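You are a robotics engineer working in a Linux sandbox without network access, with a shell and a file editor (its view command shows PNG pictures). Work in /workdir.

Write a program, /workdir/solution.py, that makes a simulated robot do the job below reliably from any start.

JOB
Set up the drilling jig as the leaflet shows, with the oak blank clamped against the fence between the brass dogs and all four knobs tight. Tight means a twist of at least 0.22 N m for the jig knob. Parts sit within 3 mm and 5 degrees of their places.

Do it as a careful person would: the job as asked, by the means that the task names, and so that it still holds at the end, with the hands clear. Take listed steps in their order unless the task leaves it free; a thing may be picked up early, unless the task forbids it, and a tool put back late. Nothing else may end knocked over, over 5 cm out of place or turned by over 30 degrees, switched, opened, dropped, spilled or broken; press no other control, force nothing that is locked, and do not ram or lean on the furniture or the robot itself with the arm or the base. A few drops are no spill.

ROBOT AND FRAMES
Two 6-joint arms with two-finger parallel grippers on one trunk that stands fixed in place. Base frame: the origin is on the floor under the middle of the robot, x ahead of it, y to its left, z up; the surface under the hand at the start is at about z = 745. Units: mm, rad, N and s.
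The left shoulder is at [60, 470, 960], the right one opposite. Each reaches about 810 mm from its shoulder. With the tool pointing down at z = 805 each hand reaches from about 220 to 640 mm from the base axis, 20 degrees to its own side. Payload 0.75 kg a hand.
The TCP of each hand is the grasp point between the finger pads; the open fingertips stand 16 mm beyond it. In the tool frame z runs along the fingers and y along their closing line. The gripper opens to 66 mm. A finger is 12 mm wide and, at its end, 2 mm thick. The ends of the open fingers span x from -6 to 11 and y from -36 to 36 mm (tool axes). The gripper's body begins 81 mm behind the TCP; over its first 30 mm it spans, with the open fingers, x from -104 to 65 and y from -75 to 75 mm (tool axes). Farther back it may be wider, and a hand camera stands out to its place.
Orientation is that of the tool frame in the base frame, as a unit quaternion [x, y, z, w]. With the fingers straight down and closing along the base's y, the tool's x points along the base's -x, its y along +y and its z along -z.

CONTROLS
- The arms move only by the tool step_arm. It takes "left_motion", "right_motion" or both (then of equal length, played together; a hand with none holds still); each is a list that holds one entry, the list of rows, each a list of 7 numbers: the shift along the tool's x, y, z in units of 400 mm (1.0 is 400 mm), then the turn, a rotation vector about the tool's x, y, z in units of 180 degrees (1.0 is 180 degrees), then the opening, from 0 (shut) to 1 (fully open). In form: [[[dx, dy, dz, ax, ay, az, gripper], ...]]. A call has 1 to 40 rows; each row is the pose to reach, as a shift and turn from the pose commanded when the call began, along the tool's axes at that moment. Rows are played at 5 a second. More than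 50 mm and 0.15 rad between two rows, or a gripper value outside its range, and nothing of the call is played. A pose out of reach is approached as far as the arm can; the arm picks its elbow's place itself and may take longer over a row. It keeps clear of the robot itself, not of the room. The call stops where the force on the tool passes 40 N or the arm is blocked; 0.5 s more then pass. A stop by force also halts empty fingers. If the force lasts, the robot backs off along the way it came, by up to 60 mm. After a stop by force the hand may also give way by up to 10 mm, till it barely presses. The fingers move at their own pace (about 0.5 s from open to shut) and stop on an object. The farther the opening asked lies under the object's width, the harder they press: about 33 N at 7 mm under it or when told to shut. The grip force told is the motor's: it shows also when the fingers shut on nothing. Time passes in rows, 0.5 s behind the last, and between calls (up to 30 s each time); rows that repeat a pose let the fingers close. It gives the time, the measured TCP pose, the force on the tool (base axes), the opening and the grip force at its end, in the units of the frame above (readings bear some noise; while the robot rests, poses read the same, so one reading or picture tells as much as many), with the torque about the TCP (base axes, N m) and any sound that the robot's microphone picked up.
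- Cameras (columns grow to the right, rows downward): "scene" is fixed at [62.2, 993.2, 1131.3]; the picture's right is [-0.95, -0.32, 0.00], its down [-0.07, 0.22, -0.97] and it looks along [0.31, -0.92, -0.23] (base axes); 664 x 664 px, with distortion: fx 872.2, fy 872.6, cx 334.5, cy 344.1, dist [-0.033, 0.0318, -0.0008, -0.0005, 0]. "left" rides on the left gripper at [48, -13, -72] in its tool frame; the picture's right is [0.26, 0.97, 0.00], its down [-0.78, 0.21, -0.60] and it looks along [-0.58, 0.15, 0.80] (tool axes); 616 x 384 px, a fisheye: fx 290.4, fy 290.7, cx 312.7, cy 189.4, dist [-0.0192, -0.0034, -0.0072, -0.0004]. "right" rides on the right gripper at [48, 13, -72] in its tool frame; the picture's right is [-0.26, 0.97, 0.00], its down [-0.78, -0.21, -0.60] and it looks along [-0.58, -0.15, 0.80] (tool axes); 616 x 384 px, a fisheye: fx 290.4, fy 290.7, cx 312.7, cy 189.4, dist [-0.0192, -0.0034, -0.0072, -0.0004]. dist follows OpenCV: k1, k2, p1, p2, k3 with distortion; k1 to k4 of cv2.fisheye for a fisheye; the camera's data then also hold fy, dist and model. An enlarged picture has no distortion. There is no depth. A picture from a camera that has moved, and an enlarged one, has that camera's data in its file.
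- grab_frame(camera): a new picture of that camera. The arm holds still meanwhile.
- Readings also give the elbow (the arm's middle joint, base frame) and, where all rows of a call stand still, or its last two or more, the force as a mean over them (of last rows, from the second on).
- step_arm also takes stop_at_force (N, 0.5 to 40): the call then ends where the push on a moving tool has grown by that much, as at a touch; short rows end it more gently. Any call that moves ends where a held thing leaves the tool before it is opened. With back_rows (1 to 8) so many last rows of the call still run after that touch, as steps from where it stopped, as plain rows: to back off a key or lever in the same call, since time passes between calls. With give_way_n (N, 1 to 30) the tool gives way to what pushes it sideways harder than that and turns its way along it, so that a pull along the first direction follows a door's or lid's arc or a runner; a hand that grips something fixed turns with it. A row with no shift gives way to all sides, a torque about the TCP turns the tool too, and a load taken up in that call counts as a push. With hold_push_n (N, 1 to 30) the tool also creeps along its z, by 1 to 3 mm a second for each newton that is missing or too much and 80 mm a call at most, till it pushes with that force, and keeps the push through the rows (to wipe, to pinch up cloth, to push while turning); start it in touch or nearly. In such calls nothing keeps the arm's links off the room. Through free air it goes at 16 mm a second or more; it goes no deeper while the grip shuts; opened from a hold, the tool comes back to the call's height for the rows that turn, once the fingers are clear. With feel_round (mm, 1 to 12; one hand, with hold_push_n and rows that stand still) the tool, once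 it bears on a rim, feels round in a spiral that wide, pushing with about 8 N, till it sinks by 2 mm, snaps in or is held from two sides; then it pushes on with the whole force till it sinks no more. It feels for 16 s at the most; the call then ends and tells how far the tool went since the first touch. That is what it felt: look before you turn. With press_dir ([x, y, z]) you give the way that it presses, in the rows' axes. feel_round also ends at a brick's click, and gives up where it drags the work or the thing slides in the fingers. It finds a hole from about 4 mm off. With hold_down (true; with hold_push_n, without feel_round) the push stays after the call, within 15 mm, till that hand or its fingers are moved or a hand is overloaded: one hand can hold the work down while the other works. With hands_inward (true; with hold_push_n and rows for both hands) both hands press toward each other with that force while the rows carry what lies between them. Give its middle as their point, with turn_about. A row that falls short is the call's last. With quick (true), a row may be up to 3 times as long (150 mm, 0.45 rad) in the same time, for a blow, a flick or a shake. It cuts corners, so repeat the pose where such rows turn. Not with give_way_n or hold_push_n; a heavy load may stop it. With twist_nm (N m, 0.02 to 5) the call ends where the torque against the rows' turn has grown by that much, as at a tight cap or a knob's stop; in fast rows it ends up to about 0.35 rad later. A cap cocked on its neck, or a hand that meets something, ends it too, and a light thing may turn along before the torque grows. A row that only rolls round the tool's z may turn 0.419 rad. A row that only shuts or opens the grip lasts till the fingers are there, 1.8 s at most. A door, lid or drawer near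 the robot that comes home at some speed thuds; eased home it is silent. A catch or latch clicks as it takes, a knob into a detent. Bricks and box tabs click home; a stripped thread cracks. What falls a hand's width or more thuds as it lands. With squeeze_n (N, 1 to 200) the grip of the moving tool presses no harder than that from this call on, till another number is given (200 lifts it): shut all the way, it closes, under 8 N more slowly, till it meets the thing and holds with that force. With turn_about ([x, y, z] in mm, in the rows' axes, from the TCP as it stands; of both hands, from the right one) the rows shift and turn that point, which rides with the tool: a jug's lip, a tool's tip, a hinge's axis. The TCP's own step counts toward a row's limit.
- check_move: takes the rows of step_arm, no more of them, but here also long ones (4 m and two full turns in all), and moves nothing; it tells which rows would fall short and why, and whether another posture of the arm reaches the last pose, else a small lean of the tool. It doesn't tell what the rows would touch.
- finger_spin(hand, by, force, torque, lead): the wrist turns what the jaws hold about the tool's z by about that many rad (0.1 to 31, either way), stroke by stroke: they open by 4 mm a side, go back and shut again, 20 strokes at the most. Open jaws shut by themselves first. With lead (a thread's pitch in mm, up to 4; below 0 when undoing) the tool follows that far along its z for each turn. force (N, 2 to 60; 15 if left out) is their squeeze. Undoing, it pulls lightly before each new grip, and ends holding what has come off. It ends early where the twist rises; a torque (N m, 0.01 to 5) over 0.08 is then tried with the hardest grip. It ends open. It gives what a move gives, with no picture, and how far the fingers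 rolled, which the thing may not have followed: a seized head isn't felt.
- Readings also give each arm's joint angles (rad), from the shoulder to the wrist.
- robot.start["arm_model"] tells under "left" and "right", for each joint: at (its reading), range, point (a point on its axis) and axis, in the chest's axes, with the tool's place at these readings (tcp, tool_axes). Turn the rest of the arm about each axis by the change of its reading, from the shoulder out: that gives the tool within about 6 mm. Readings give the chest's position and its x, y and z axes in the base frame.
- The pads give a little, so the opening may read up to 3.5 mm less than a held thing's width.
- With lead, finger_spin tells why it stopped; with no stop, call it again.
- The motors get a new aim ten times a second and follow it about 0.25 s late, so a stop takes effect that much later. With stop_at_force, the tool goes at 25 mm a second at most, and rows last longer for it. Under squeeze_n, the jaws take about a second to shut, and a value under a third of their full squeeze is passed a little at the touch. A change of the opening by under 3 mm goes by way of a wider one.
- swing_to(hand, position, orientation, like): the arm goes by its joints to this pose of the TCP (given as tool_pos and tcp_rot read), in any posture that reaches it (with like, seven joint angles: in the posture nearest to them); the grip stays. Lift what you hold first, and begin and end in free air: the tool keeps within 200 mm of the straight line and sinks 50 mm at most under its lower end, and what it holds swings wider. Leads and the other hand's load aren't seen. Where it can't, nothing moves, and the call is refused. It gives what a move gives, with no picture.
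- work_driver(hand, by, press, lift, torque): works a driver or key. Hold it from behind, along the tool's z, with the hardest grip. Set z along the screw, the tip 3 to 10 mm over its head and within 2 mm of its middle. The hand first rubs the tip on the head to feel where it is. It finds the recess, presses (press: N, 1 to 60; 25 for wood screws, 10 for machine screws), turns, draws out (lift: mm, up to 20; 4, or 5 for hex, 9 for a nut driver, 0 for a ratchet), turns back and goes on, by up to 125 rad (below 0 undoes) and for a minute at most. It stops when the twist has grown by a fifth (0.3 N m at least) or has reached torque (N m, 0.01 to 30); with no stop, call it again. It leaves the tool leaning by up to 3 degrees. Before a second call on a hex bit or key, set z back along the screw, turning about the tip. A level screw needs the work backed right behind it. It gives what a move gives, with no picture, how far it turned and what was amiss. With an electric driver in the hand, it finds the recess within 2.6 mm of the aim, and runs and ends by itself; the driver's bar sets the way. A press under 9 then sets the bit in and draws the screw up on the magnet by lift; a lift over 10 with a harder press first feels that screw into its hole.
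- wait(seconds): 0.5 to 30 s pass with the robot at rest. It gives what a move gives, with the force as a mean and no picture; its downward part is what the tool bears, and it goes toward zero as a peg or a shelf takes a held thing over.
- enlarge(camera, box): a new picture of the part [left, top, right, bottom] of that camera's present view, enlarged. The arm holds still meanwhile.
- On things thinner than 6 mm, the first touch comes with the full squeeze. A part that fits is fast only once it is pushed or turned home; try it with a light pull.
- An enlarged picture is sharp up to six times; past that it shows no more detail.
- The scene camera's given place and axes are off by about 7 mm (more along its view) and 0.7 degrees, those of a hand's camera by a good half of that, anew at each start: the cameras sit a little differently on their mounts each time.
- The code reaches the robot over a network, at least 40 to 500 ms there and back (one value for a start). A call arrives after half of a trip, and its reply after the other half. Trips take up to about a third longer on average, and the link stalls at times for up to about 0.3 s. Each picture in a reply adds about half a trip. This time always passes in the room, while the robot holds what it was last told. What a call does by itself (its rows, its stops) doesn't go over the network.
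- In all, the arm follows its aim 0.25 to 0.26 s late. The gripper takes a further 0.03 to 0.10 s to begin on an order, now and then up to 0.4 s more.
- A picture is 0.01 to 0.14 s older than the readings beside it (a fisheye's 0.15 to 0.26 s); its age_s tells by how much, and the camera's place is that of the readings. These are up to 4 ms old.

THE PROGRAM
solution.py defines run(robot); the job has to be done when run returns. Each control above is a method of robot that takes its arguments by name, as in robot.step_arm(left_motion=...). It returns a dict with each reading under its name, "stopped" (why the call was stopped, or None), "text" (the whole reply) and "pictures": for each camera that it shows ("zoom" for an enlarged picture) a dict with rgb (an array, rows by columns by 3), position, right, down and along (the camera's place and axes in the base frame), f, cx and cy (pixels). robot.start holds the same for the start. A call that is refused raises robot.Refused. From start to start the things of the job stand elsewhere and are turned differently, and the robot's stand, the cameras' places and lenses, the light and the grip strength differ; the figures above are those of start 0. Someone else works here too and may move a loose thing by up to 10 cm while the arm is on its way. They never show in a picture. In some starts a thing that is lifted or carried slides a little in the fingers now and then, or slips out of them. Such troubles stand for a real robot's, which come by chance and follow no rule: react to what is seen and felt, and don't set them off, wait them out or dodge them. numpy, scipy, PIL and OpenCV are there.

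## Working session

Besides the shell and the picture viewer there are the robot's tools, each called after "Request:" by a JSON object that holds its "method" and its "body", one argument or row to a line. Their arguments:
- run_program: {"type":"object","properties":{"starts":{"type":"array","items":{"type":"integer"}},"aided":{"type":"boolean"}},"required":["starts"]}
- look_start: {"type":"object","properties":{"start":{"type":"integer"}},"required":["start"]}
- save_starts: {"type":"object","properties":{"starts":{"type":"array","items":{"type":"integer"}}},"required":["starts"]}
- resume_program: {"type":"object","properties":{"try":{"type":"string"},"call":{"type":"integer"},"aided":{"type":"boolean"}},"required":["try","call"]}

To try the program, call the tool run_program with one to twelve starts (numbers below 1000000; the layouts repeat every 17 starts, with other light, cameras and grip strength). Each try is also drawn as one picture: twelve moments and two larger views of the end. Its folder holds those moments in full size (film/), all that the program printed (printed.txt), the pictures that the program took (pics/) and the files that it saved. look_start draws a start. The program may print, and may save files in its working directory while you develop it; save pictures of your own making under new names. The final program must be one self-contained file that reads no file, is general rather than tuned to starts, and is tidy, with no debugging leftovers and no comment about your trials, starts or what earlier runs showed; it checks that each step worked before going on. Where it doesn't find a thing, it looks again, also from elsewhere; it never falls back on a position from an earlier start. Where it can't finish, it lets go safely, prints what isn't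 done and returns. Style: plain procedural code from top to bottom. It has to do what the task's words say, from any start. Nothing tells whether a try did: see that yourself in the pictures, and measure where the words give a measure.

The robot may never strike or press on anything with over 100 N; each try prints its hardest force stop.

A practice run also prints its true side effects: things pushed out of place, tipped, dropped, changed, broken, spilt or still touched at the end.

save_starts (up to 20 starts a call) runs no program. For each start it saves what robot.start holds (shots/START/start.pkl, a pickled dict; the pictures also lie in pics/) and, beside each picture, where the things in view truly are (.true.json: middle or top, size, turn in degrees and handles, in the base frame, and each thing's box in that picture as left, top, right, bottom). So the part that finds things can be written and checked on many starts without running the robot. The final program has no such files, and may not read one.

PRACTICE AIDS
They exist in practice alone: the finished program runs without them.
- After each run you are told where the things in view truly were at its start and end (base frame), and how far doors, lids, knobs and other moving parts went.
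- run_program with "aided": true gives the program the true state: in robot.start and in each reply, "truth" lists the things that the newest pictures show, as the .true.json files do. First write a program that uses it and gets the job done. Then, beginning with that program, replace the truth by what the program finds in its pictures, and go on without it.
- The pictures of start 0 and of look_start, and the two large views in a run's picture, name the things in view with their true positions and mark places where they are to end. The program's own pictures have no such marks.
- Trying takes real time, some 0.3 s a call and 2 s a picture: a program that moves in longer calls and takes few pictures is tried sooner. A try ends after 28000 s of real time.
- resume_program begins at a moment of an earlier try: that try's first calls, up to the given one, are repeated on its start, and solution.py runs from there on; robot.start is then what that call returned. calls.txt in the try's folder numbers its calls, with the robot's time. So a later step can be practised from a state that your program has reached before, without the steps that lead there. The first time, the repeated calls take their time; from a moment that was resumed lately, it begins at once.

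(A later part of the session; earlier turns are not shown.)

```bash
cd /workdir; cat src/p7.py src/p8.py
```

```text
# ---------------------------------------------------------------- pushing with the fingertips

PRESS_POINTS = {'insert': [(0, 0, 18), (12, 12, 18), (-12, -12, 18), (-12, 12, 18), (12, -12, 18)], 'fence': [(-95, 0, 36), (95, 0, 36)],
                'arm': [(-24, 0, 14)], 'dog': [(0, 0, 40)], 'post': [(0, 0, 45)]}


def fingertip_plan(maps, places):
    """The cost, the hand, and its pose about its shut fingertips, that reaches all these places most easily."""
    options = [(max(strain(h, shifted(G, place)) for place in places) + (abs(tilt) / 18) ** 1.5, h, G)
               for h, yaw, tilt in product(ARMS, range(0, 360, 15), TILTS) for G in [grasp_at(0, yaw * DEG, tilt * DEG, 0, 0)]]
    best = (np.inf, None, None)
    for cost, h, G in sorted(options, key=lambda option: option[0]):
        if cost < best[0]:
            best = min(best, (cost + max(crowding(maps, shifted(G, place), 0) for place in places), h, G), key=lambda option: option[0])
    return best


def press(part, top, proud, drag=0 * X):
    """Press a point of a part down by proud, and on with a few newtons, and drag it by a shift; returns the hand used."""
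    _, h, G = fingertip_plan(clearance_maps(things(part)), [top + 3 * Z, top + 3 * Z + drag])
    if h is None:
        raise GaveUp('no hand can press it home')
    T, tip = shifted(G, top), inv(G)[:3, 3]
    if travel(h, shifted(T, 25 * Z), 0):
        poise(h, T, tip, 6, 5.0)
        line_up(h, T, tip, 1.0, 0.1)
        dab(h, T, tip, 0.017 + min(proud, 10) / 500)
        print('  pressed', h, 'proud %.1f' % proud, gap(T, true_pose(h))[:3], WORLD['robot'].log[-1]['r'][h + '_ft_force'])  # dev
        if drag.any():
            move_to(h, shifted(true_pose(h), drag - 5 * Z), 3.0, free=False)
            print('  dragged', gap(T, true_pose(h))[:3], WORLD['robot'].log[-1]['r'][h + '_ft_force'])  # dev
        withdraw(h)
    return h


def rear_of(part, way, level):
    """The point at this level behind a part's middle from which it is pushed along the way."""
    middle = middle_of(part['kind'], part['pose'])
    return np.r_[middle[:2], level] + way * ((apply(part['pose'], part_points(part['kind'])) - middle) @ way).min()


def shove(part, way, level, distance):
    """Push a part along the way with the shut fingertips at this level; returns the hand used."""
    rear = rear_of(part, way, level)
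    _, h, G = fingertip_plan(clearance_maps(things(part)), [rear + 3 * Z + s * way for s in (-12, distance)])
    if h is None:
        raise GaveUp('no hand can push it')
    tips = apply(G, fingers(0))
    bulge = (tips[tips[:, 2] < apply(part['pose'], part_points(part['kind']))[:, 2].max() - level] @ way).max()
    start = shifted(G, rear - (7 + bulge) * way)
    if travel(h, shifted(start, 35 * Z), 0):
        poise(h, start, inv(G)[:3, 3], 5, 6.0)
        dab(h, start, inv(G)[:3, 3], 0.0)
        move_to(h, shifted(G, rear + (distance - bulge) * way - 1.5 * Z), 3.0, free=False)
        print('  pushed', h, 'tilt %.0f' % np.degrees(np.arccos(-G[2, 2])), 'by %.1f' % distance, apply(true_pose(h) @ inv(G), bulge * way) - rear, WORLD['robot'].log[-1]['r'][h + '_ft_force'])  # dev
        move_to(h, shifted(true_pose(h), 3 * Z - 9 * way), 5.0, free=False)
        move_to(h, shifted(true_pose(h), 60 * Z), 13.0)
        set_fingers(h, FULL_OPENING)
    return h


def top_of(part):
    """The point of a part's upper side that lies over its middle."""
    middle = middle_of(part['kind'], part['pose'])
    return np.r_[middle[:2], -headroom(height_map([(part['kind'], part['pose'])], False), middle[None] * [1, 1, 0])]


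def nudge(part):
    """Push a part that is hard to grasp to where there is more room, or drag it there by its top if no
    finger gets behind it; says whether that was possible."""
    kind, maps, options = part['kind'], clearance_maps(things(part)), [(np.inf, 0 * X, 0, 0)]
    points, top = apply(part['pose'], part_points(kind)), top_of(part)
    overlap = min(0, headroom(height_map(things(part)), points))
    long_axis = part['pose'][:3, 2 if kind in ('dog', 'post') and abs(part['pose'][2, 2]) < 0.5 else 0]
    for turn, distance in product(np.arange(0, 360, 90 if np.ptp(points[:, :2], axis=0).max() > 50 else 30), (20, 35)):
        way = rot((np.arctan2(long_axis[1], long_axis[0]) + turn * DEG) * Z) @ X
        rear = rear_of(part, way, 0.0)
        ground = -headroom(maps[6], np.array([rear - 12 * way, rear - 5 * way]))
        level = min(max(ground + 2, points[:, 2].min() + 5), points[:, 2].max() - 3)
        if all(headroom(maps[1], points + s * way) > overlap - 3.5 for s in range(5, distance + 6, 5)):
            cost = effort(kind, holds_at(kind, shifted(part['pose'], distance * way), maps))
            cost = min(cost, 16 + 3 * (headroom(maps[10], points + distance * way) < -3.5))
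            cost += distance / 30 + 2 * sum(way @ earlier > 0.9 for earlier in part['pushes'])
            options.append((cost + 4 + fingertip_plan(maps, [top + 3 * Z + s * way for s in (0, distance)])[0], way, None, distance))
            if level > ground - 2:
                options.append((cost + fingertip_plan(maps, [rear + (level + 3) * Z + s * way for s in (-12, distance)])[0], way, level, distance))
    cost, way, level, distance = min(options, key=lambda option: option[0])
    part['pushes'].append(way)
    print('nudge', kind, cost, way, level, distance)  # dev
    if cost == np.inf:
        return False
    if level is None:
        press(part, top, 0.0, distance * way)
    else:
        shove(part, way, level, distance)
    lose(part, shifted(part['pose'], distance * way))
    return True


# ---------------------------------------------------------------- knobs

PITCH, LOBE = 1.25, np.pi / 3
KNOB_OPENING, KNOB_SQUEEZE, KNOB_TWIST = 58.0, 14.0, 0.42
FREE_RUN = 33.5


def arc(h, K, G, start, end):
    """Joint targets that turn the hand, at G on a knob, round the knob's axis in K."""
    count = int(abs(end - start) / (0.39 if G[2, 2] < -0.99999999 else 0.135)) + 1
    return joints_along(h, [K @ spin(start + (end - start) * (k + 1) / count) @ G for k in range(count)])


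def start_thread(h, seat_of):
    """Set the knob on its stud and turn it a little; it has caught the thread when it cannot be lifted."""
    part = ARMS[h]['held']
    for attempt in range(3):
        if attempt:
            shoulder(h, -0.015, 3.0)
            poise(h, seat_of(True) @ inv(part['grip']), part['grip'][:3, 3], 10, 15.0)
        if not find_way_in(h, seat_of, *FITS['knob']['stages'][0]):
            return False
        seat, K, G = seat_of(False), shifted(held_pose(h), -5 * Z), inv(part['grip'])
        for k in range(3):
            drive(h, arc(h, K, G, -FIRST_TURN * k / 3, -FIRST_TURN * (k + 1) / 3), 40.0, free=False)
        if height_over(h, seat) < -7:
            seat = seat_of(True)
        low = height_over(h, seat)
        print('  turned', gap(seat, held_pose(h)) * [1, 1, 1, 57, 57, 57], WORLD['robot'].log[-1]['r'][h + '_ft_force'])  # dev
        shoulder(h, -0.014)
        print('  pulled', gap(seat, held_pose(h)) * [1, 1, 1, 57, 57, 57], WORLD['robot'].log[-1]['r'][h + '_ft_force'])  # dev
        if holding(h) and low > -7.5 and height_over(h, seat) < min(low + 3, 0):
            return True
    return False


def stroke_plan(part):
    """The hand and grasp that turn a knob farthest at a time, and the knob's headings between which they can."""
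    maps, options = clearance_maps(things(part)), []
    K, step = pose(part['pose'][:3, 3]), 5 * DEG
    for h, grasp in product(ARMS, GRASPS['knob']):
        poses = [K @ spin(k * step) @ grasp['pose'] for k in range(72)]
        joints = [joints_for(h, T, 0.05) if grasp['exact'] and strain(h, T) < np.inf else None for T in poses]
        free = [q is not None and q[2] > 0.62 and crowding(maps, shifted(T, -7 * Z), KNOB_OPENING) < 2 for q, T in zip(joints, poses)]
        run = 0
        for k in range(1, 144):
            here, before = k % 72, (k - 1) % 72
            run = run + 1 if free[here] and free[before] and np.abs(joints[here] - joints[before]).max() < 0.3 else 0
            if run * step > LOBE / 2:
                options.append((4.5 / (run * step) + 0.4 * grasp['cost'], h, grasp['pose'], (k - run) * step, k * step))
    if not options:
        raise GaveUp('no hand can turn the knob')
    return min(options, key=lambda option: option[0])[1:]


def take_knob(h, K, G, start, end, squeeze):
    """Open the fingers, carry them round the knob from one heading to another and shut them on it."""
    arm, targets = ARMS[h], arc(h, K, G, start, end)
    commands = lead(h, arm['q'], targets, np.inf)[0]
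    send(h, [arm['q'] + arm['lag'][:, 0]] * 2 * (arm['opening'] == 0) + commands, KNOB_OPENING)
    for _ in range(3):
        if length(gap(true_pose(h), K @ spin(end) @ G)[:3]) > 3:
            drive(h, targets[-1:], 4.0)
    set_fingers(h, 0, 4, squeeze_n=squeeze)


def turn_knob(h, K, G, start, end, **options):
    """Turn the held knob; returns the heading reached and the twist that the knob withstands there."""
    arm = ARMS[h]
    commands = lead(h, arm['q'], arc(h, K, G, start, end), np.inf)[0]
    reply = send(h, commands + commands[-1:], **options)
    middle, along = (start + end) / 2, true_pose(h)[:3, 2]
    reached = middle + wrap(heading(true_pose(h) @ inv(G)) - middle)
    print('  stroke %.0f of %.0f' % (np.degrees(start - reached), np.degrees(start - end)), gap(K @ spin(reached), true_pose(h) @ inv(G))[:3], 'w', arm['width'], 'tq %.2f' % (np.dot(reply[h + '_torque'], along) / along[2]), 'F', reply[h + '_ft_force'])  # dev
    return reached, np.dot(reply[h + '_torque'], along) / along[2]


def inch_knob(h, K, G, angle, end):
    """Turn the held knob in small steps until it withstands enough twist or its lobes part the fingers."""
    narrowest, felt = ARMS[h]['width'], 0.0
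    while angle > end + 0.03 and felt < KNOB_TWIST and 31 < ARMS[h]['width'] < narrowest + 3:
        goal = max(angle - (0.17 if felt < 0.22 else 0.08), end)
        angle, felt = goal, turn_knob(h, K, G, angle, goal)[1]
        narrowest = min(narrowest, ARMS[h]['width'])
    return angle, felt


def see_knob(h, part):
    """The knob's place and heading as seen from between the open fingers, or None."""
    found = see_at(part, part['home'], look(h))
    if not found['sure']:
        return None
    part['home'] = pose([*part['home'][:2, 3], found['pose'][2, 3]], rot(heading(found['pose']) * Z))
    move_plate(WORLD['plate']['pose'])
    return pose(found['world'][:3, 3]), heading(found['world'])


def tighten(part, home):
    """Screw a started knob down: in long strokes while it surely runs free, then in small steps, so that the
    twist never grows enough to drag the plate. It is tight when it sits on its seat and withstands enough twist."""
    h, G, low, high = stroke_plan(part)
    print('tighten', h, 'tilt %.0f window %.0f' % (np.degrees(np.arccos(-G[2, 2])), np.degrees(high - low)), 'call', WORLD['robot'].n)  # dev
    K, angle = pose(part['pose'][:3, 3]), high
    if not travel(h, shifted(K @ spin(angle) @ G, 35 * Z), KNOB_OPENING):
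        return False
    seen, tight, turned, squeeze = see_knob(h, part), False, 0.0, KNOB_SQUEEZE
    if seen:
        move_to(h, seen[0] @ spin(angle) @ G, 7.0)
    while seen and not tight and turned < 55:
        K, phase = seen
        part['free'] = min(part['free'], (part['home'][2, 3] - home[2, 3]) / PITCH * 2 * np.pi - 1.5)
        if part['free'] > 0.7:
            for _ in range(2 if high - low > 4 else 4):
                take_knob(h, K, G, angle, high, KNOB_SQUEEZE)
                angle, felt = turn_knob(h, K, G, high, max(low, high - part['free']), twist_nm=0.25)
                step = max(high - angle, 0.3)
                K, turned = shifted(K, -step / (2 * np.pi) * PITCH * Z), turned + step
                part['free'] = (part['free'] - step) * (felt < 0.3)
                if part['free'] <= 0.7 or step < high - low - 0.3:
                    break
            felt = 0.0
        else:
            start = high - (high - phase) % LOBE if (high - phase) % LOBE < high - low - 0.2 else high
            take_knob(h, K, G, angle, start, squeeze)
            angle, felt = inch_knob(h, K, G, start, low)
            turned += max(start - angle, 1.0)
            squeeze = min(squeeze + 4 * (angle > low + 0.03), 26)
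        set_fingers(h, KNOB_OPENING, 2)
        seen = see_knob(h, part)
        tight = bool(seen) and part['home'][2, 3] - home[2, 3] < 2 and felt >= KNOB_TWIST
        print('   above %.1f' % (part['home'][2, 3] - home[2, 3]), seen and 'slip %.0f' % np.degrees(wrap(seen[1] - angle, LOBE)), 'turned %.1f free %.1f' % (turned, part['free']), 'TIGHT' * int(tight))  # dev
    set_fingers(h, KNOB_OPENING, 1, squeeze_n=200)
    withdraw(h)
    overview(h)
    return tight


# ---------------------------------------------------------------- the job

# the leaflet's steps in order: part, its name and its home, from its place (mm) and heading (degrees) on the plate
STEPS = [(kind, f'{side} {name}'.strip(), pose((x, sign * y, z), rot(yaw * DEG * Z)))
         for kind, name, (x, y, z), yaw in [('insert', 'square insert', (29, 0, 12), 0), ('fence', 'fence', (70, 0, 30), 90),
                                            ('washer', 'fence washer', (70, 120, 66), 0), ('knob', 'fence knob', (70, 120, 68), 0),
                                            ('dog', 'brass dog', (30, 90.2, 12), 0), ('blank', 'oak blank', (31, 0, 30), 90),
                                            ('post', 'heel post', (-70, 55, 12), 0), ('arm', 'clamp arm', (-22, 55, 48), 0),
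                                            ('washer', 'clamp washer', (-22, 55, 62), 0), ('knob', 'clamp knob', (-22, 55, 64), 0)]
         for side, sign in ([('left', 1), ('right', -1)] if y else [('', 0)])]


def find_plate(views):
    """Find the plate in the first pictures, or else from other places high over the table."""
    places = [('right', -250, 0.2), ('right', -60, 0.3), ('right', -450, 0.2), ('left', 100, 0.3), ('left', 300, 0.2)]
    while views or places:
        if not views:
            h, y, tilt = places.pop(0)
            travel(h, hand_pose([360, y, 1000], 0, tilt))
            views.append(look(h))
        view = views.pop(0)
        found = search_plate(view)
        if found:
            WORLD['plate']['pose'] = found['pose']
            add_sighting(view, found)
            solve_errors()
            return view['hand']
    raise GaveUp('the plate is not to be seen')


def get_bearings(robot):
    """Find the plate, calibrate both arms on it and find the loose parts."""
    WORLD.update(plate=new_part('plate'), mat=np.array([[200.0, -800], [750, 800]]), refuted=[])
    PARTS.extend(new_part(kind) for kind, count in STOCK.items() for _ in range(count))
    views = [make_view(h, robot.start['pictures'][h]) for h in ('right', 'left')]
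    for h, arm in ARMS.items():
        resync(h, arm['command'])
    first = find_plate(views)
    WORLD['mat'] = WORLD['plate']['pose'][:2, 3] + [-50, 0] + np.array([-MAT_HALF, MAT_HALF])
    close = [view for h in sorted(ARMS, key=lambda h: h != first) for view in calibrate(h, 9)]
    views = first_survey()
    for view in close + views:
        aim_view(view)
    for h in ARMS:
        learn_tint(h, [view for view in close + views if view['hand'] == h])
    measure_mat(views)
    bounds = WORLD['mat'] + [[-90], [90]]
    if not locate(STOCK, views, bounds, 0.6):
        views += second_survey()
        locate(STOCK, views, bounds, 0.53)
    add_strips()
    WORLD['log'] += [('survey', view, 'plate', WORLD['plate'].copy()) for view in close + views]  # dev


def next_plan(kind, parts, home):
    """The best plan to bring one of the loose parts to a home, or None. Parts on that home's side come first."""
    plate = WORLD['plate']['pose']
    goal = plate @ shifted(home, FITS[kind]['free'])
    best, plans = np.inf, [None]
    for aside, part in sorted(((abs(p['pose'][1, 3] - plate[1, 3] - 2.5 * home[1, 3]) / 250, p) for p in parts), key=lambda option: option[0]):
        if aside + EASY / 2 < best:
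            plan = plan_for(part, goal)
            if plan['cost'] + aside < best:
                best = plan['cost'] + aside
                plans.append(plan)
    return plans[-1]


def put_back(h):
    """Lift the held part clear and return it to where it was taken from."""
    part = ARMS[h]['held']
    move_to(h, shifted(true_pose(h), 40 * Z), 6.0, free=False)
    if holding(h):
        set_down(h, part['last'], part['last'])
    elif ARMS[h]['width'] > 0.8:
        shed(h)
    else:
        lose(part, held_pose(h))


def mount(part, home, found):
    """Note that a part is at its home; a knob keeps its height and heading on the thread."""
    knob = part['kind'] == 'knob'
    part.update(home=pose([*home[:2, 3], found[2, 3]], rot(heading(found) * Z)) if knob else home, free=FREE_RUN)
    move_plate(WORLD['plate']['pose'])


def settle(h, part, home):
    """Check a part that lies at or near its home, and push or press it the rest of the way; says whether it is home."""
    kind, place = part['kind'], inv(WORLD['plate']['pose']) @ part['pose']
    home = min(variants(kind, home), key=lambda V: length(gap(V, place)[3:]))
    place = shifted(home, [place[0, 3] - home[0, 3], 0, 0] if kind == 'blank' else 7.5 * Z * (kind == 'knob'))
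    for attempt in range(6):
        found = check_at(h, part, place)
        if found is None:
            lose(part, part['pose'])
            return False
        plate, T = WORLD['plate']['pose'], found['pose']
        if kind == 'insert':
            T = shifted(home, 8 * Z * (found['match'] < 0.9))
        part['pose'], miss = plate @ T, gap(home, T)
        if kind == 'blank':
            miss[0] = min(miss[0], 0.0)
            short = 80 * abs(miss[5]) - miss[0]
            if short < 1.6 + 0.3 * attempt or miss[2] > 3 or attempt == 5:
                break
            h, place = shove(part, plate[:3, 0], MAT + 38, short + 5 + 2 * attempt), home
        elif kind in PRESS_POINTS:
            points = np.array(PRESS_POINTS[kind])
            proud = (apply(T, points) - apply(home, points))[:, 2]
            k = attempt % 5 if kind == 'insert' else proud.argmax()
            if (proud[k] < 1.6 + 0.4 * attempt and (attempt or kind != 'insert')) or length(miss[:2]) > 5 or attempt == 5:
                break
            h = press(part, apply(part['pose'], points[k]), proud[k])
        else:
            break
    if length(miss[:2]) > 3 or miss[2] > {'knob': 12, 'washer': 5}.get(kind, 3) or (kind == 'knob' and miss[2] < 3.5):
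        return False
    mount(part, home, T)
    return True


def lies_near(part, home):
    """Whether a loose part lies where a push or a press may bring it home."""
    kind, place = part['kind'], inv(WORLD['plate']['pose']) @ part['pose']
    miss = min((gap(V, place) for V in variants(kind, home)), key=lambda d: length(d[3:]))
    if kind == 'blank':
        return -26 < miss[0] < 3 and abs(miss[1]) < 2.5 and length(miss[3:]) < 0.15
    return kind != 'knob' and length(miss[:2]) < 4 and length(miss[3:]) < 0.2


def sticks(h):
    """Whether the held part stays behind when it is gently lifted."""
    start = true_pose(h)
    move_to(h, shifted(start, 12 * Z), 4.0, free=False)
    if true_pose(h)[2, 3] > start[2, 3] + 4.5:
        return False
    move_to(h, start, 4.0, free=False)
    return True


def stays_in(plan):
    """Whether a part that did not go in as planned is best let go at its place: it has slipped out
    of the fingers right over it, has tipped in them after entering, or sticks there."""
    h, kind = plan['hand'], plan['part']['kind']
    miss = gap(plan['target'], held_pose(h))
    if length(miss[:2]) > 12 or miss[2] > 80:
        return False
    if not holding(h):
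        return kind != 'knob' and (ARMS[h]['width'] < 0.8 or miss[2] < FITS[kind]['stages'][0][0] - 2)
    return sticks(h)


def stage(plan):
    """Carry a part to the place from which it is to be taken anew."""
    if pick(plan):
        set_down(plan['hand'], plan['target'], plan['lands'])
        plan['part']['staged'] += 1
        plan['part']['failed'].remove(plan['key'])


def install(kind, home):
    """Bring one part of a kind to its home on the plate, trying again whenever a step fails; returns the part.
    One that has slipped away before is used first, since it may lie in the way of others."""
    for attempt in range(18):
        for part in missing(kind):
            if 'last' in part:
                look_for(kind, part.pop('last'))
        for part in loose(kind):
            if lies_near(part, home) and attempt % 2 and settle(busy_hand(), part, home):
                return part
        strays = [part for part in loose(kind) if part['failed']]
        if any(len(part['pushes']) < 3 and not holds_at(kind, part['pose'], clearance_maps(things(part))) and nudge(part) for part in strays):
            continue
        plan = next_plan(kind, strays, home) or next_plan(kind, loose(kind), home)
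        if plan is None and ((missing(kind) and look_for(kind)) or any(nudge(part) for part in loose(kind))):
            continue
        if plan is None:
            raise GaveUp('it is not to be seen, or no hand can take it to its place')
        h, part = plan['hand'], plan['part']
        if len(part['failed']) > 1 and plan['cost'] > 9 + 4 * len(part['pushes']) + 6 * (kind == 'washer' or 'lands' in plan) and nudge(part):
            continue
        print('==', kind, home[:3, 3], h, 'cost %.1f' % plan['cost'], 'staged' * ('lands' in plan), 'call', WORLD['robot'].n, WORLD['robot'].log[-1]['r'].get('time_s'))  # dev
        if 'lands' in plan:
            stage(plan)
        elif pick(plan) and not put_in(plan) and not stays_in(plan):
            put_back(h)
        elif ARMS[h]['held']:
            let_go(h)
            part['pose'] = plan['target'] if part['pose'] is None else part['pose']
            if settle(h, part, home):
                return part
    raise GaveUp('it did not go in')


def fetch_early():
    """Move the parts that the growing jig would shield to places where they stay within reach."""
    homes = [(kind, WORLD['plate']['pose'] @ home) for kind, _, home in STEPS]
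    for kind in ('dog', 'blank', 'post', 'arm', 'knob'):
        last = max(k for k, step in enumerate(STEPS) if step[0] == kind)
        for part in loose(kind):
            later = clearance_maps(things(part) + homes[:last])
            sources, shielded = (holds_at(kind, part['pose'], maps) for maps in (clearance_maps(things(part)), later))
            if effort(kind, shielded) > max(effort(kind, sources) + 1.5, EASY):
                plan = staging_plan(part, sources, seats(kind, homes[last][1], later), later)
                if plan['cost'] < np.inf:
                    stage(plan)


def do_step(kind, home):
    """Put a part in; a knob is also screwed tight, and put on anew if it has come off."""
    if kind == 'knob' and not any(part['kind'] == 'knob' and part['home'][0, 3] < 0 for part in mounted()):
        for blank in [part for part in mounted() if part['kind'] == 'blank']:
            views_of([blank['pose'][:3, 3]], 200, 0.0, 15)
            if not settle(busy_hand(), blank, blank['home']):
                raise GaveUp('the blank has left its place')
    part = next((part for part in mounted() if part['kind'] == kind and length(gap(part['home'], home)[:2]) < 5), None)
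    for _ in range(5):
        part = part or install(kind, home)
        if kind == 'fence':
            overview(busy_hand())
        if kind != 'knob' or tighten(part, home):
            return
        if check_at(busy_hand(), part, part['home']) is None:
            lose(part, part['pose'])
            part = None
    raise GaveUp('it did not come tight')


def clear_hands():
    """Let go of whatever the fingers hold, where it cannot fall, and take both hands away."""
    for h, arm in ARMS.items():
        if arm['held'] and holding(h) and sticks(h):
            let_go(h)
        elif arm['held']:
            put_back(h)
        elif arm['opening'] < FULL_OPENING:
            set_fingers(h, arm['width'] + 8, squeeze_n=200)
            withdraw(h)
        park(h)


def persist(action, *arguments):
    """Carry out an action; if it fails, clear the hands and begin it once more."""
    try:
        action(*arguments)
    except Exception:
        print('RETRY', traceback.format_exc()[-700:])  # dev
        clear_hands()
        action(*arguments)


def run(robot):
    begin(robot)
    WORLD['log'] = Log()  # dev
    steps = list(STEPS)
    try:
        get_bearings(robot)
        persist(fetch_early)
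        while steps:
            keep_state(len(STEPS) - len(steps))  # dev
            persist(do_step, steps[0][0], steps[0][2])
            steps.pop(0)
        print('The jig is set up.')
    except Exception as reason:
        print(f'Stopped at the {steps[0][1]}: {reason}. Not done: {", ".join(step[1] for step in steps)}.')
    clear_hands()
```

```bash
cd /workdir; cat dev/e5.py; echo ------; cat dev/e4.py; echo -----; for s in 77 70 78 72; do echo "== $s"; grep -n "DROPPED\|LOOKED\|STEP FAILED\|^fails\|nudge" runs/032_start$s/out.txt | cut -c1-260; ls runs/032_start$s | tr '\n' ' '; done
```

```text
def body(rb):
    load_state('/workdir/runs/027_start38/state4.pkl'); rb.limit=rb.n+150
    kind,home=step_home(4); plan=next_plan(kind,home); h=plan['hand']; part=plan['part']
    pick(plan); seat_of=seat_finder(plan); approach(plan,seat_of); print('call',rb.n)
    def tell(tag):
        seat=seat_of(False); print(tag,gap(seat,held_pose(h))*[1,1,1,57,57,57],rb.log[-1]['r'].get(h+'_ft_force'),rb.log[-1]['r'].get(h+'_torque'))
        truth_near(h,'knob',apply(held_pose(h),11.5*Z),tag)
    tell('poised')
    for rep in range(2):
        find_way_in(h,seat_of,*FITS['knob']['stages'][0]); tell('in')
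        seat,K,G=seat_of(False),shifted(held_pose(h),-5*Z),inv(part['grip'])
        for k in range(3):
            drive(h,arc(h,K,G,-FIRST_TURN*k/3,-FIRST_TURN*(k+1)/3),40.0,free=False); tell('turn%d'%k)
        shoulder(h,-0.014); tell('pulled')
        if height_over(h,seat)<-2.5 and height_over(h,seat)>-6: break
        shoulder(h,-0.02,3.0); tell('more')
        poise(h,seat_of(True)@inv(part['grip']),part['grip'][:3,3],10,15.0)
------
def body(rb):
    load_state('/workdir/runs/027_start38/state5.pkl'); rb.limit=rb.n+70
    part=[p for p in mounted() if p['kind']=='knob'][0]
    try: print('TIGHT',real_tighten(part,STEPS[4][2]))
    except Budget: print('budget')
    rb.limit=9999; h=busy_hand()
    truth_near(h,'knob',part['pose'][:3,3],'end')
-----
== 77
43:DROPPED fence [ 430.7 -144.3  846. ] in plate [-42.3  26.2  90. ]
45:LOOKED fence True last [ 431.1 -144.7  885.4] calls 4 12s truth [([345.0, -151.0, 770.0], 90)]
46:nudge fence 19.749519157757945 [0. 1. 0.] 760.0216119193445 20
49:LOOKED fence True last [ 330.1 -130.9  769.6] calls 4 10s truth [([345.0, -138.0, 770.0], 90)]
50:nudge fence 21.218930616280197 [-0. -1.  0.] 760.6495868381294 20
53:LOOKED fence True last [ 329.9 -158.6  769.8] calls 5 15s truth [([346.0, -149.0, 770.0], 90)]
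54:nudge fence 21.711458912770922 [0. 1. 0.] 760.7850480897455 20
57:LOOKED fence True last [ 331.7 -128.7  769.9] calls 4 10s truth [([346.0, -139.0, 770.0], 90)]
58:nudge fence 23.218643190993394 [-0. -1.  0.] 760.435800272868 20
61:LOOKED fence True last [ 331.  -159.9  769.8] calls 5 14s truth [([346.0, -148.0, 770.0], 90)]
62:nudge fence inf [0. 0. 0.] 0 0
77:nudge fence inf [0. 0. 0.] 0 0
78:STEP FAILED 1 fence GaveUp('it is not to be seen, or no hand can take it to its place')
96:LOOKED washer True last [542.6 -50.3 828.1] calls 4 7s truth [([541.0, -50.0, 787.0], 0)]
132:LOOKED washer False last [544.2 -50.3 823.6] calls 65 246s truth [([541.0, -50.0, 787.0], 0), ([540.0, -50.0, 789.0], 0)]
139:LOOKED washer True last [543.5 -49.7 786. ] calls 34 128s truth [([541.0, -50.0, 787.0], 0), ([540.0, -50.0, 789.0], 0)]
164:LOOKED washer True last [542.9 -51.5 825.6] calls 14 36s truth [([540.0, -51.0, 787.0], 0), ([539.0, -50.0, 789.0], 0)]
193:LOOKED washer False last [542.5 -50.2 787.1] calls 65 232s truth [([540.0, -51.0, 787.0], 0), ([540.0, -50.0, 791.0], 0), ([539.0, -50.0, 789.0], 0)]
197:DROPPED washer [ 463.3 -319.7  839.7] in plate [ -10.5 -149.4   83.7]
201:LOOKED washer True last [ 462.8 -320.4  874. ] calls 4 7s truth [([540.0, -51.0, 787.0], 0), ([540.0, -50.0, 791.0], 0), ([539.0, -50.0, 789.0], 0), ([405.0, -340.0, 757.0], 0)]
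224:LOOKED washer True last [ 543.9 -291.   823.9] calls 12 26s truth [([540.0, -51.0, 787.0], 0), ([540.0, -50.0, 791.0], 0), ([539.0, -50.0, 789.0], 0), ([540.0, -290.0, 787.0], 0)]
256:LOOKED washer False last [ 543.4 -291.4  824.7] calls 63 213s truth [([540.0, -51.0, 787.0], 0), ([541.0, -50.0, 791.0], 0), ([540.0, -50.0, 789.0], 0), ([540.0, -290.0, 787.0], 0)]
260:LOOKED washer True last False calls 17 50s truth [([540.0, -51.0, 787.0], 0), ([541.0, -50.0, 791.0], 0), ([540.0, -50.0, 789.0], 0), ([540.0, -290.0, 787.0], 0)]
292:LOOKED washer False last [ 544.6 -290.9  825.5] calls 63 151s truth [([540.0, -51.0, 787.0], 0), ([541.0, -50.0, 791.0], 0), ([540.0, -50.0, 789.0], 0), ([540.0, -291.0, 787.0], 0)]
296:LOOKED washer True last False calls 17 40s truth [([540.0, -51.0, 787.0], 0), ([541.0, -50.0, 791.0], 0), ([540.0, -50.0, 789.0], 0), ([540.0, -291.0, 787.0], 0)]
315:LOOKED washer False last [ 544.3 -290.6  785.9] calls 63 171s truth [([540.0, -51.0, 787.0], 0), ([541.0, -50.0, 791.0], 0), ([540.0, -50.0, 789.0], 0), ([540.0, -290.0, 787.0], 0)]
316:STEP FAILED 3 washer Budget()
320:DROPPED knob [494.    0.5 816.1] in plate [ 21.7 171.3  60.1]
322:LOOKED knob True last [491.3  -1.3 843.2] calls 6 13s truth [([447.0, 40.0, 767.0], 0)]
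428:DROPPED arm [ 425.1 -347.2  840.7] in plate [ -49.  -176.1   84.7]
430:LOOKED arm True last [ 425.6 -347.   879.6] calls 4 5s truth [([413.0, -367.0, 763.0], 0)]
471:LOOKED washer False last False calls 52 112s truth [([540.0, -51.0, 787.0], 0), ([541.0, -50.0, 791.0], 0), ([540.0, -50.0, 789.0], 0), ([540.0, -290.0, 787.0], 0)]
495:LOOKED washer False last False calls 51 111s truth [([540.0, -51.0, 787.0], 0), ([541.0, -50.0, 791.0], 0), ([540.0, -50.0, 789.0], 0), ([540.0, -290.0, 787.0], 0)]
496:STEP FAILED 13 washer GaveUp('it is not to be seen, or no hand can take it to its place')
540:fails [1, 3, 13] calls 1334 real 3206
calls.pkl calls.txt film film.png out.txt pics printed.txt solution.py state0.pkl state1.pkl state10.pkl state11.pkl state12.pkl state13.pkl state2.pkl state3.pkl state4.pkl state5.pkl state6.pkl state7.pkl state8.pkl state9.pkl views.pkl == 70
75:DROPPED washer [ 431.5 -295.   825.7] in plate [ -42.3 -171.6   69.7]
77:LOOKED washer True last [ 432.2 -294.3  866. ] calls 4 8s truth [([379.0, -326.0, 763.0], 36)]
81:LOOKED washer True last [ 381.  -328.7  764. ] calls 4 8s truth [([379.0, -326.0, 763.0], 36)]
89:LOOKED washer False last [ 380.3 -329.   762.6] calls 63 265s truth [([379.0, -326.0, 763.0], 36)]
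115:DROPPED knob [ 394.7 -345.2  807.4] in plate [ -78.5 -222.6   51.4]
117:LOOKED knob True last [ 394.9 -344.9  847.9] calls 4 8s truth [([330.0, -373.0, 767.0], 0)]
151:DROPPED dog [277.4 -98.4 844.6] in plate [-196.9   22.8   88.6]
153:LOOKED dog True last [276.  -99.6 878. ] calls 4 7s truth [([272.0, -96.0, 776.0], 0)]
187:DROPPED post [404.6 -67.8 811. ] in plate [-70.4  54.6  55. ]
197:LOOKED post True last [404.9 -67.5 768. ] calls 4 9s truth [([398.0, -93.0, 794.0], 90)]
268:DROPPED washer [429.8 -28.8 838.1] in plate [-45.8  93.8  82.1]
271:LOOKED washer True last [427.9 -30.9 874.9] calls 6 18s truth [([379.0, -325.0, 763.0], 35), ([387.0, 19.0, 787.0], 0)]
285:LOOKED washer False last False calls 51 157s truth [([379.0, -325.0, 763.0], 35)]
301:LOOKED washer True last False calls 17 31s truth [([379.0, -325.0, 763.0], 35)]
309:LOOKED washer False last [ 630.3 -381.2  748.6] calls 64 156s truth [([379.0, -325.0, 763.0], 35)]
313:LOOKED washer False last False calls 50 138s truth [([379.0, -325.0, 763.0], 35)]
314:STEP FAILED 14 washer GaveUp('it is not to be seen, or no hand can take it to its place')
320:DROPPED knob [433.7 114.4 824.9] in plate [-43.8 237.   68.9]
322:LOOKED knob True last [432.7 116.8 855.5] calls 4 14s truth []
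327:LOOKED knob True last [419.5 146.8 763.7] calls 4 14s truth []
336:LOOKED knob True last [463.5 233.  776.9] calls 4 14s truth []
400:fails [14] calls 1127 real 2717
calls.pkl calls.txt film film.png out.txt pics printed.txt solution.py state0.pkl state1.pkl state10.pkl state11.pkl state12.pkl state13.pkl state14.pkl state15.pkl state16.pkl state2.pkl state3.pkl state4.pkl state5.pkl state6.pkl state7.pkl state8.pkl state9.pkl views.pkl == 78
29:DROPPED insert [484.9 -74.6 843. ] in plate [-47.6  93.6  87. ]
31:LOOKED insert True last [483.6 -75.1 873.4] calls 4 7s truth [([456.0, -58.0, 795.0], 0)]
59:LOOKED fence True last [ 602.  -168.7  849. ] calls 4 8s truth [([537.0, -171.0, 804.0], 180)]
84:DROPPED washer [604.2 -51.4 854.5] in plate [ 71.8 115.7  98.5]
94:LOOKED washer True last [602.4 -47.  826.5] calls 4 8s truth [([543.0, -23.0, 787.0], 0), ([408.0, -380.0, 765.0], 0), ([352.0, -380.0, 765.0], 0)]
103:LOOKED washer True last [556.1 -21.2 785.6] calls 67 236s truth [([539.0, -16.0, 767.0], 78), ([408.0, -380.0, 765.0], 0), ([352.0, -380.0, 765.0], 0)]
111:LOOKED washer False last [ 636.  -354.3  769.4] calls 63 215s truth [([539.0, -16.0, 767.0], 78), ([408.0, -380.0, 765.0], 0), ([352.0, -380.0, 765.0], 0)]
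137:DROPPED knob [414.3  80.2 809.2] in plate [-118.8  249.2   53.2]
139:LOOKED knob True last [413.8  80.  841.5] calls 5 14s truth [([347.0, 99.0, 767.0], 0), ([345.0, -455.0, 767.0], 0)]
169:DROPPED dog [383.9   1.2 805.9] in plate [-150.   170.4   49.9]
171:LOOKED dog True last [383.4   0.4 838.8] calls 6 14s truth [([585.0, 40.0, 776.0], 0), ([323.0, 3.0, 776.0], 0)]
331:LOOKED washer False last [ 510.6 -114.3  822.5] calls 63 157s truth [([539.0, -16.0, 767.0], 76), ([494.0, -112.0, 829.0], 90), ([591.0, -51.0, 823.0], 0), ([590.0, -291.0, 823.0], 0)]
338:LOOKED washer False last False calls 50 130s truth [([539.0, -16.0, 767.0], 76), ([494.0, -112.0, 829.0], 90), ([591.0, -51.0, 823.0], 0), ([590.0, -291.0, 823.0], 0)]
359:LOOKED washer False last False calls 50 114s truth [([539.0, -16.0, 767.0], 76), ([494.0, -112.0, 829.0], 90), ([591.0, -51.0, 823.0], 0), ([590.0, -291.0, 823.0], 0)]
360:STEP FAILED 13 washer GaveUp('it is not to be seen, or no hand can take it to its place')
367:LOOKED washer False last False calls 50 113s truth [([539.0, -16.0, 767.0], 76), ([494.0, -112.0, 829.0], 90), ([591.0, -51.0, 823.0], 0), ([590.0, -291.0, 823.0], 0)]
388:LOOKED washer False last False calls 50 106s truth [([539.0, -16.0, 767.0], 76), ([494.0, -112.0, 829.0], 90), ([591.0, -51.0, 823.0], 0), ([590.0, -291.0, 823.0], 0)]
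389:STEP FAILED 14 washer GaveUp('it is not to be seen, or no hand can take it to its place')
410:DROPPED knob [ 509.7 -346.9  824.6] in plate [ -24.8 -178.7   68.6]
412:LOOKED knob True last [ 509.5 -347.1  861.4] calls 4 6s truth [([590.0, -51.0, 843.0], 0), ([590.0, -291.0, 843.0], 0)]
424:fails [13, 14] calls 1218 real 2975
calls.pkl calls.txt film film.png out.txt pics printed.txt solution.py state0.pkl state1.pkl state10.pkl state11.pkl state12.pkl state13.pkl state14.pkl state15.pkl state16.pkl state2.pkl state3.pkl state4.pkl state5.pkl state6.pkl state7.pkl state8.pkl state9.pkl views.pkl == 72
60:LOOKED washer True last [387.5 -58.8 772.6] calls 5 15s truth [([380.0, -55.0, 757.0], 0)]
74:DROPPED washer [ 471.9 -223.4  829.6] in plate [ -51.9 -151.8   73.6]
76:LOOKED washer True last [ 471.6 -224.   863.8] calls 4 9s truth [([413.0, -244.0, 757.0], 0)]
81:LOOKED washer True last [ 416.7 -245.6  756.5] calls 4 6s truth [([491.0, -244.0, 757.0], 0)]
94:DROPPED knob [483.1 114.9 843.1] in plate [-39.8 186.8  87.1]
100:LOOKED knob False last [482.3 114.  874. ] calls 62 313s truth [([443.0, 101.0, 777.0], 125)]
152:LOOKED blank True last [ 589.8 -305.9  897.6] calls 4 10s truth [([583.0, -354.0, 765.0], 0)]
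230:DROPPED arm [ 416.7 -493.8  844.8] in plate [-105.4 -421.9   88.8]
232:LOOKED arm True last [ 415.6 -493.4  887.5] calls 4 9s truth [([411.0, -493.0, 752.0], 0)]
254:LOOKED arm True last [ 573.5 -399.   772.5] calls 4 8s truth []
264:DROPPED arm [ 560.9 -366.9  870.6] in plate [  38.4 -294.8  114.6]
266:LOOKED arm True last [ 561.8 -366.5  908.7] calls 4 6s truth [([558.0, -386.0, 763.0], 0)]
285:DROPPED washer [499.9 -14.9 847.8] in plate [-23.   57.4  91.8]
295:LOOKED washer True last [500.9 -17.3 822.5] calls 6 12s truth [([474.0, 13.0, 787.0], 0)]
329:LOOKED knob True last False calls 18 61s truth [([443.0, 100.0, 777.0], 127)]
337:LOOKED knob False last [444.6  98.1 783.7] calls 62 252s truth [([443.0, 100.0, 777.0], 127)]
340:LOOKED knob True last False calls 38 134s truth [([443.0, 100.0, 777.0], 127)]
349:LOOKED knob False last [447.  107.9 785. ] calls 62 217s truth [([438.0, 100.0, 777.0], 133)]
352:LOOKED knob True last False calls 38 130s truth [([438.0, 100.0, 777.0], 133)]
353:nudge knob inf [0. 0. 0.] 0 0
354:nudge knob inf [0. 0. 0.] 0 0
369:nudge knob inf [0. 0. 0.] 0 0
370:nudge knob inf [0. 0. 0.] 0 0
371:STEP FAILED 16 knob GaveUp('it is not to be seen, or no hand can take it to its place')
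373:fails [16] calls 1145 real 3094
calls.pkl calls.txt film film.png out.txt pics printed.txt solution.py state0.pkl state1.pkl state10.pkl state11.pkl state12.pkl state13.pkl state14.pkl state15.pkl state16.pkl state2.pkl state3.pkl state4.pkl state5.pkl state6.pkl state7.pkl state8.pkl state9.pkl views.pkl 
```

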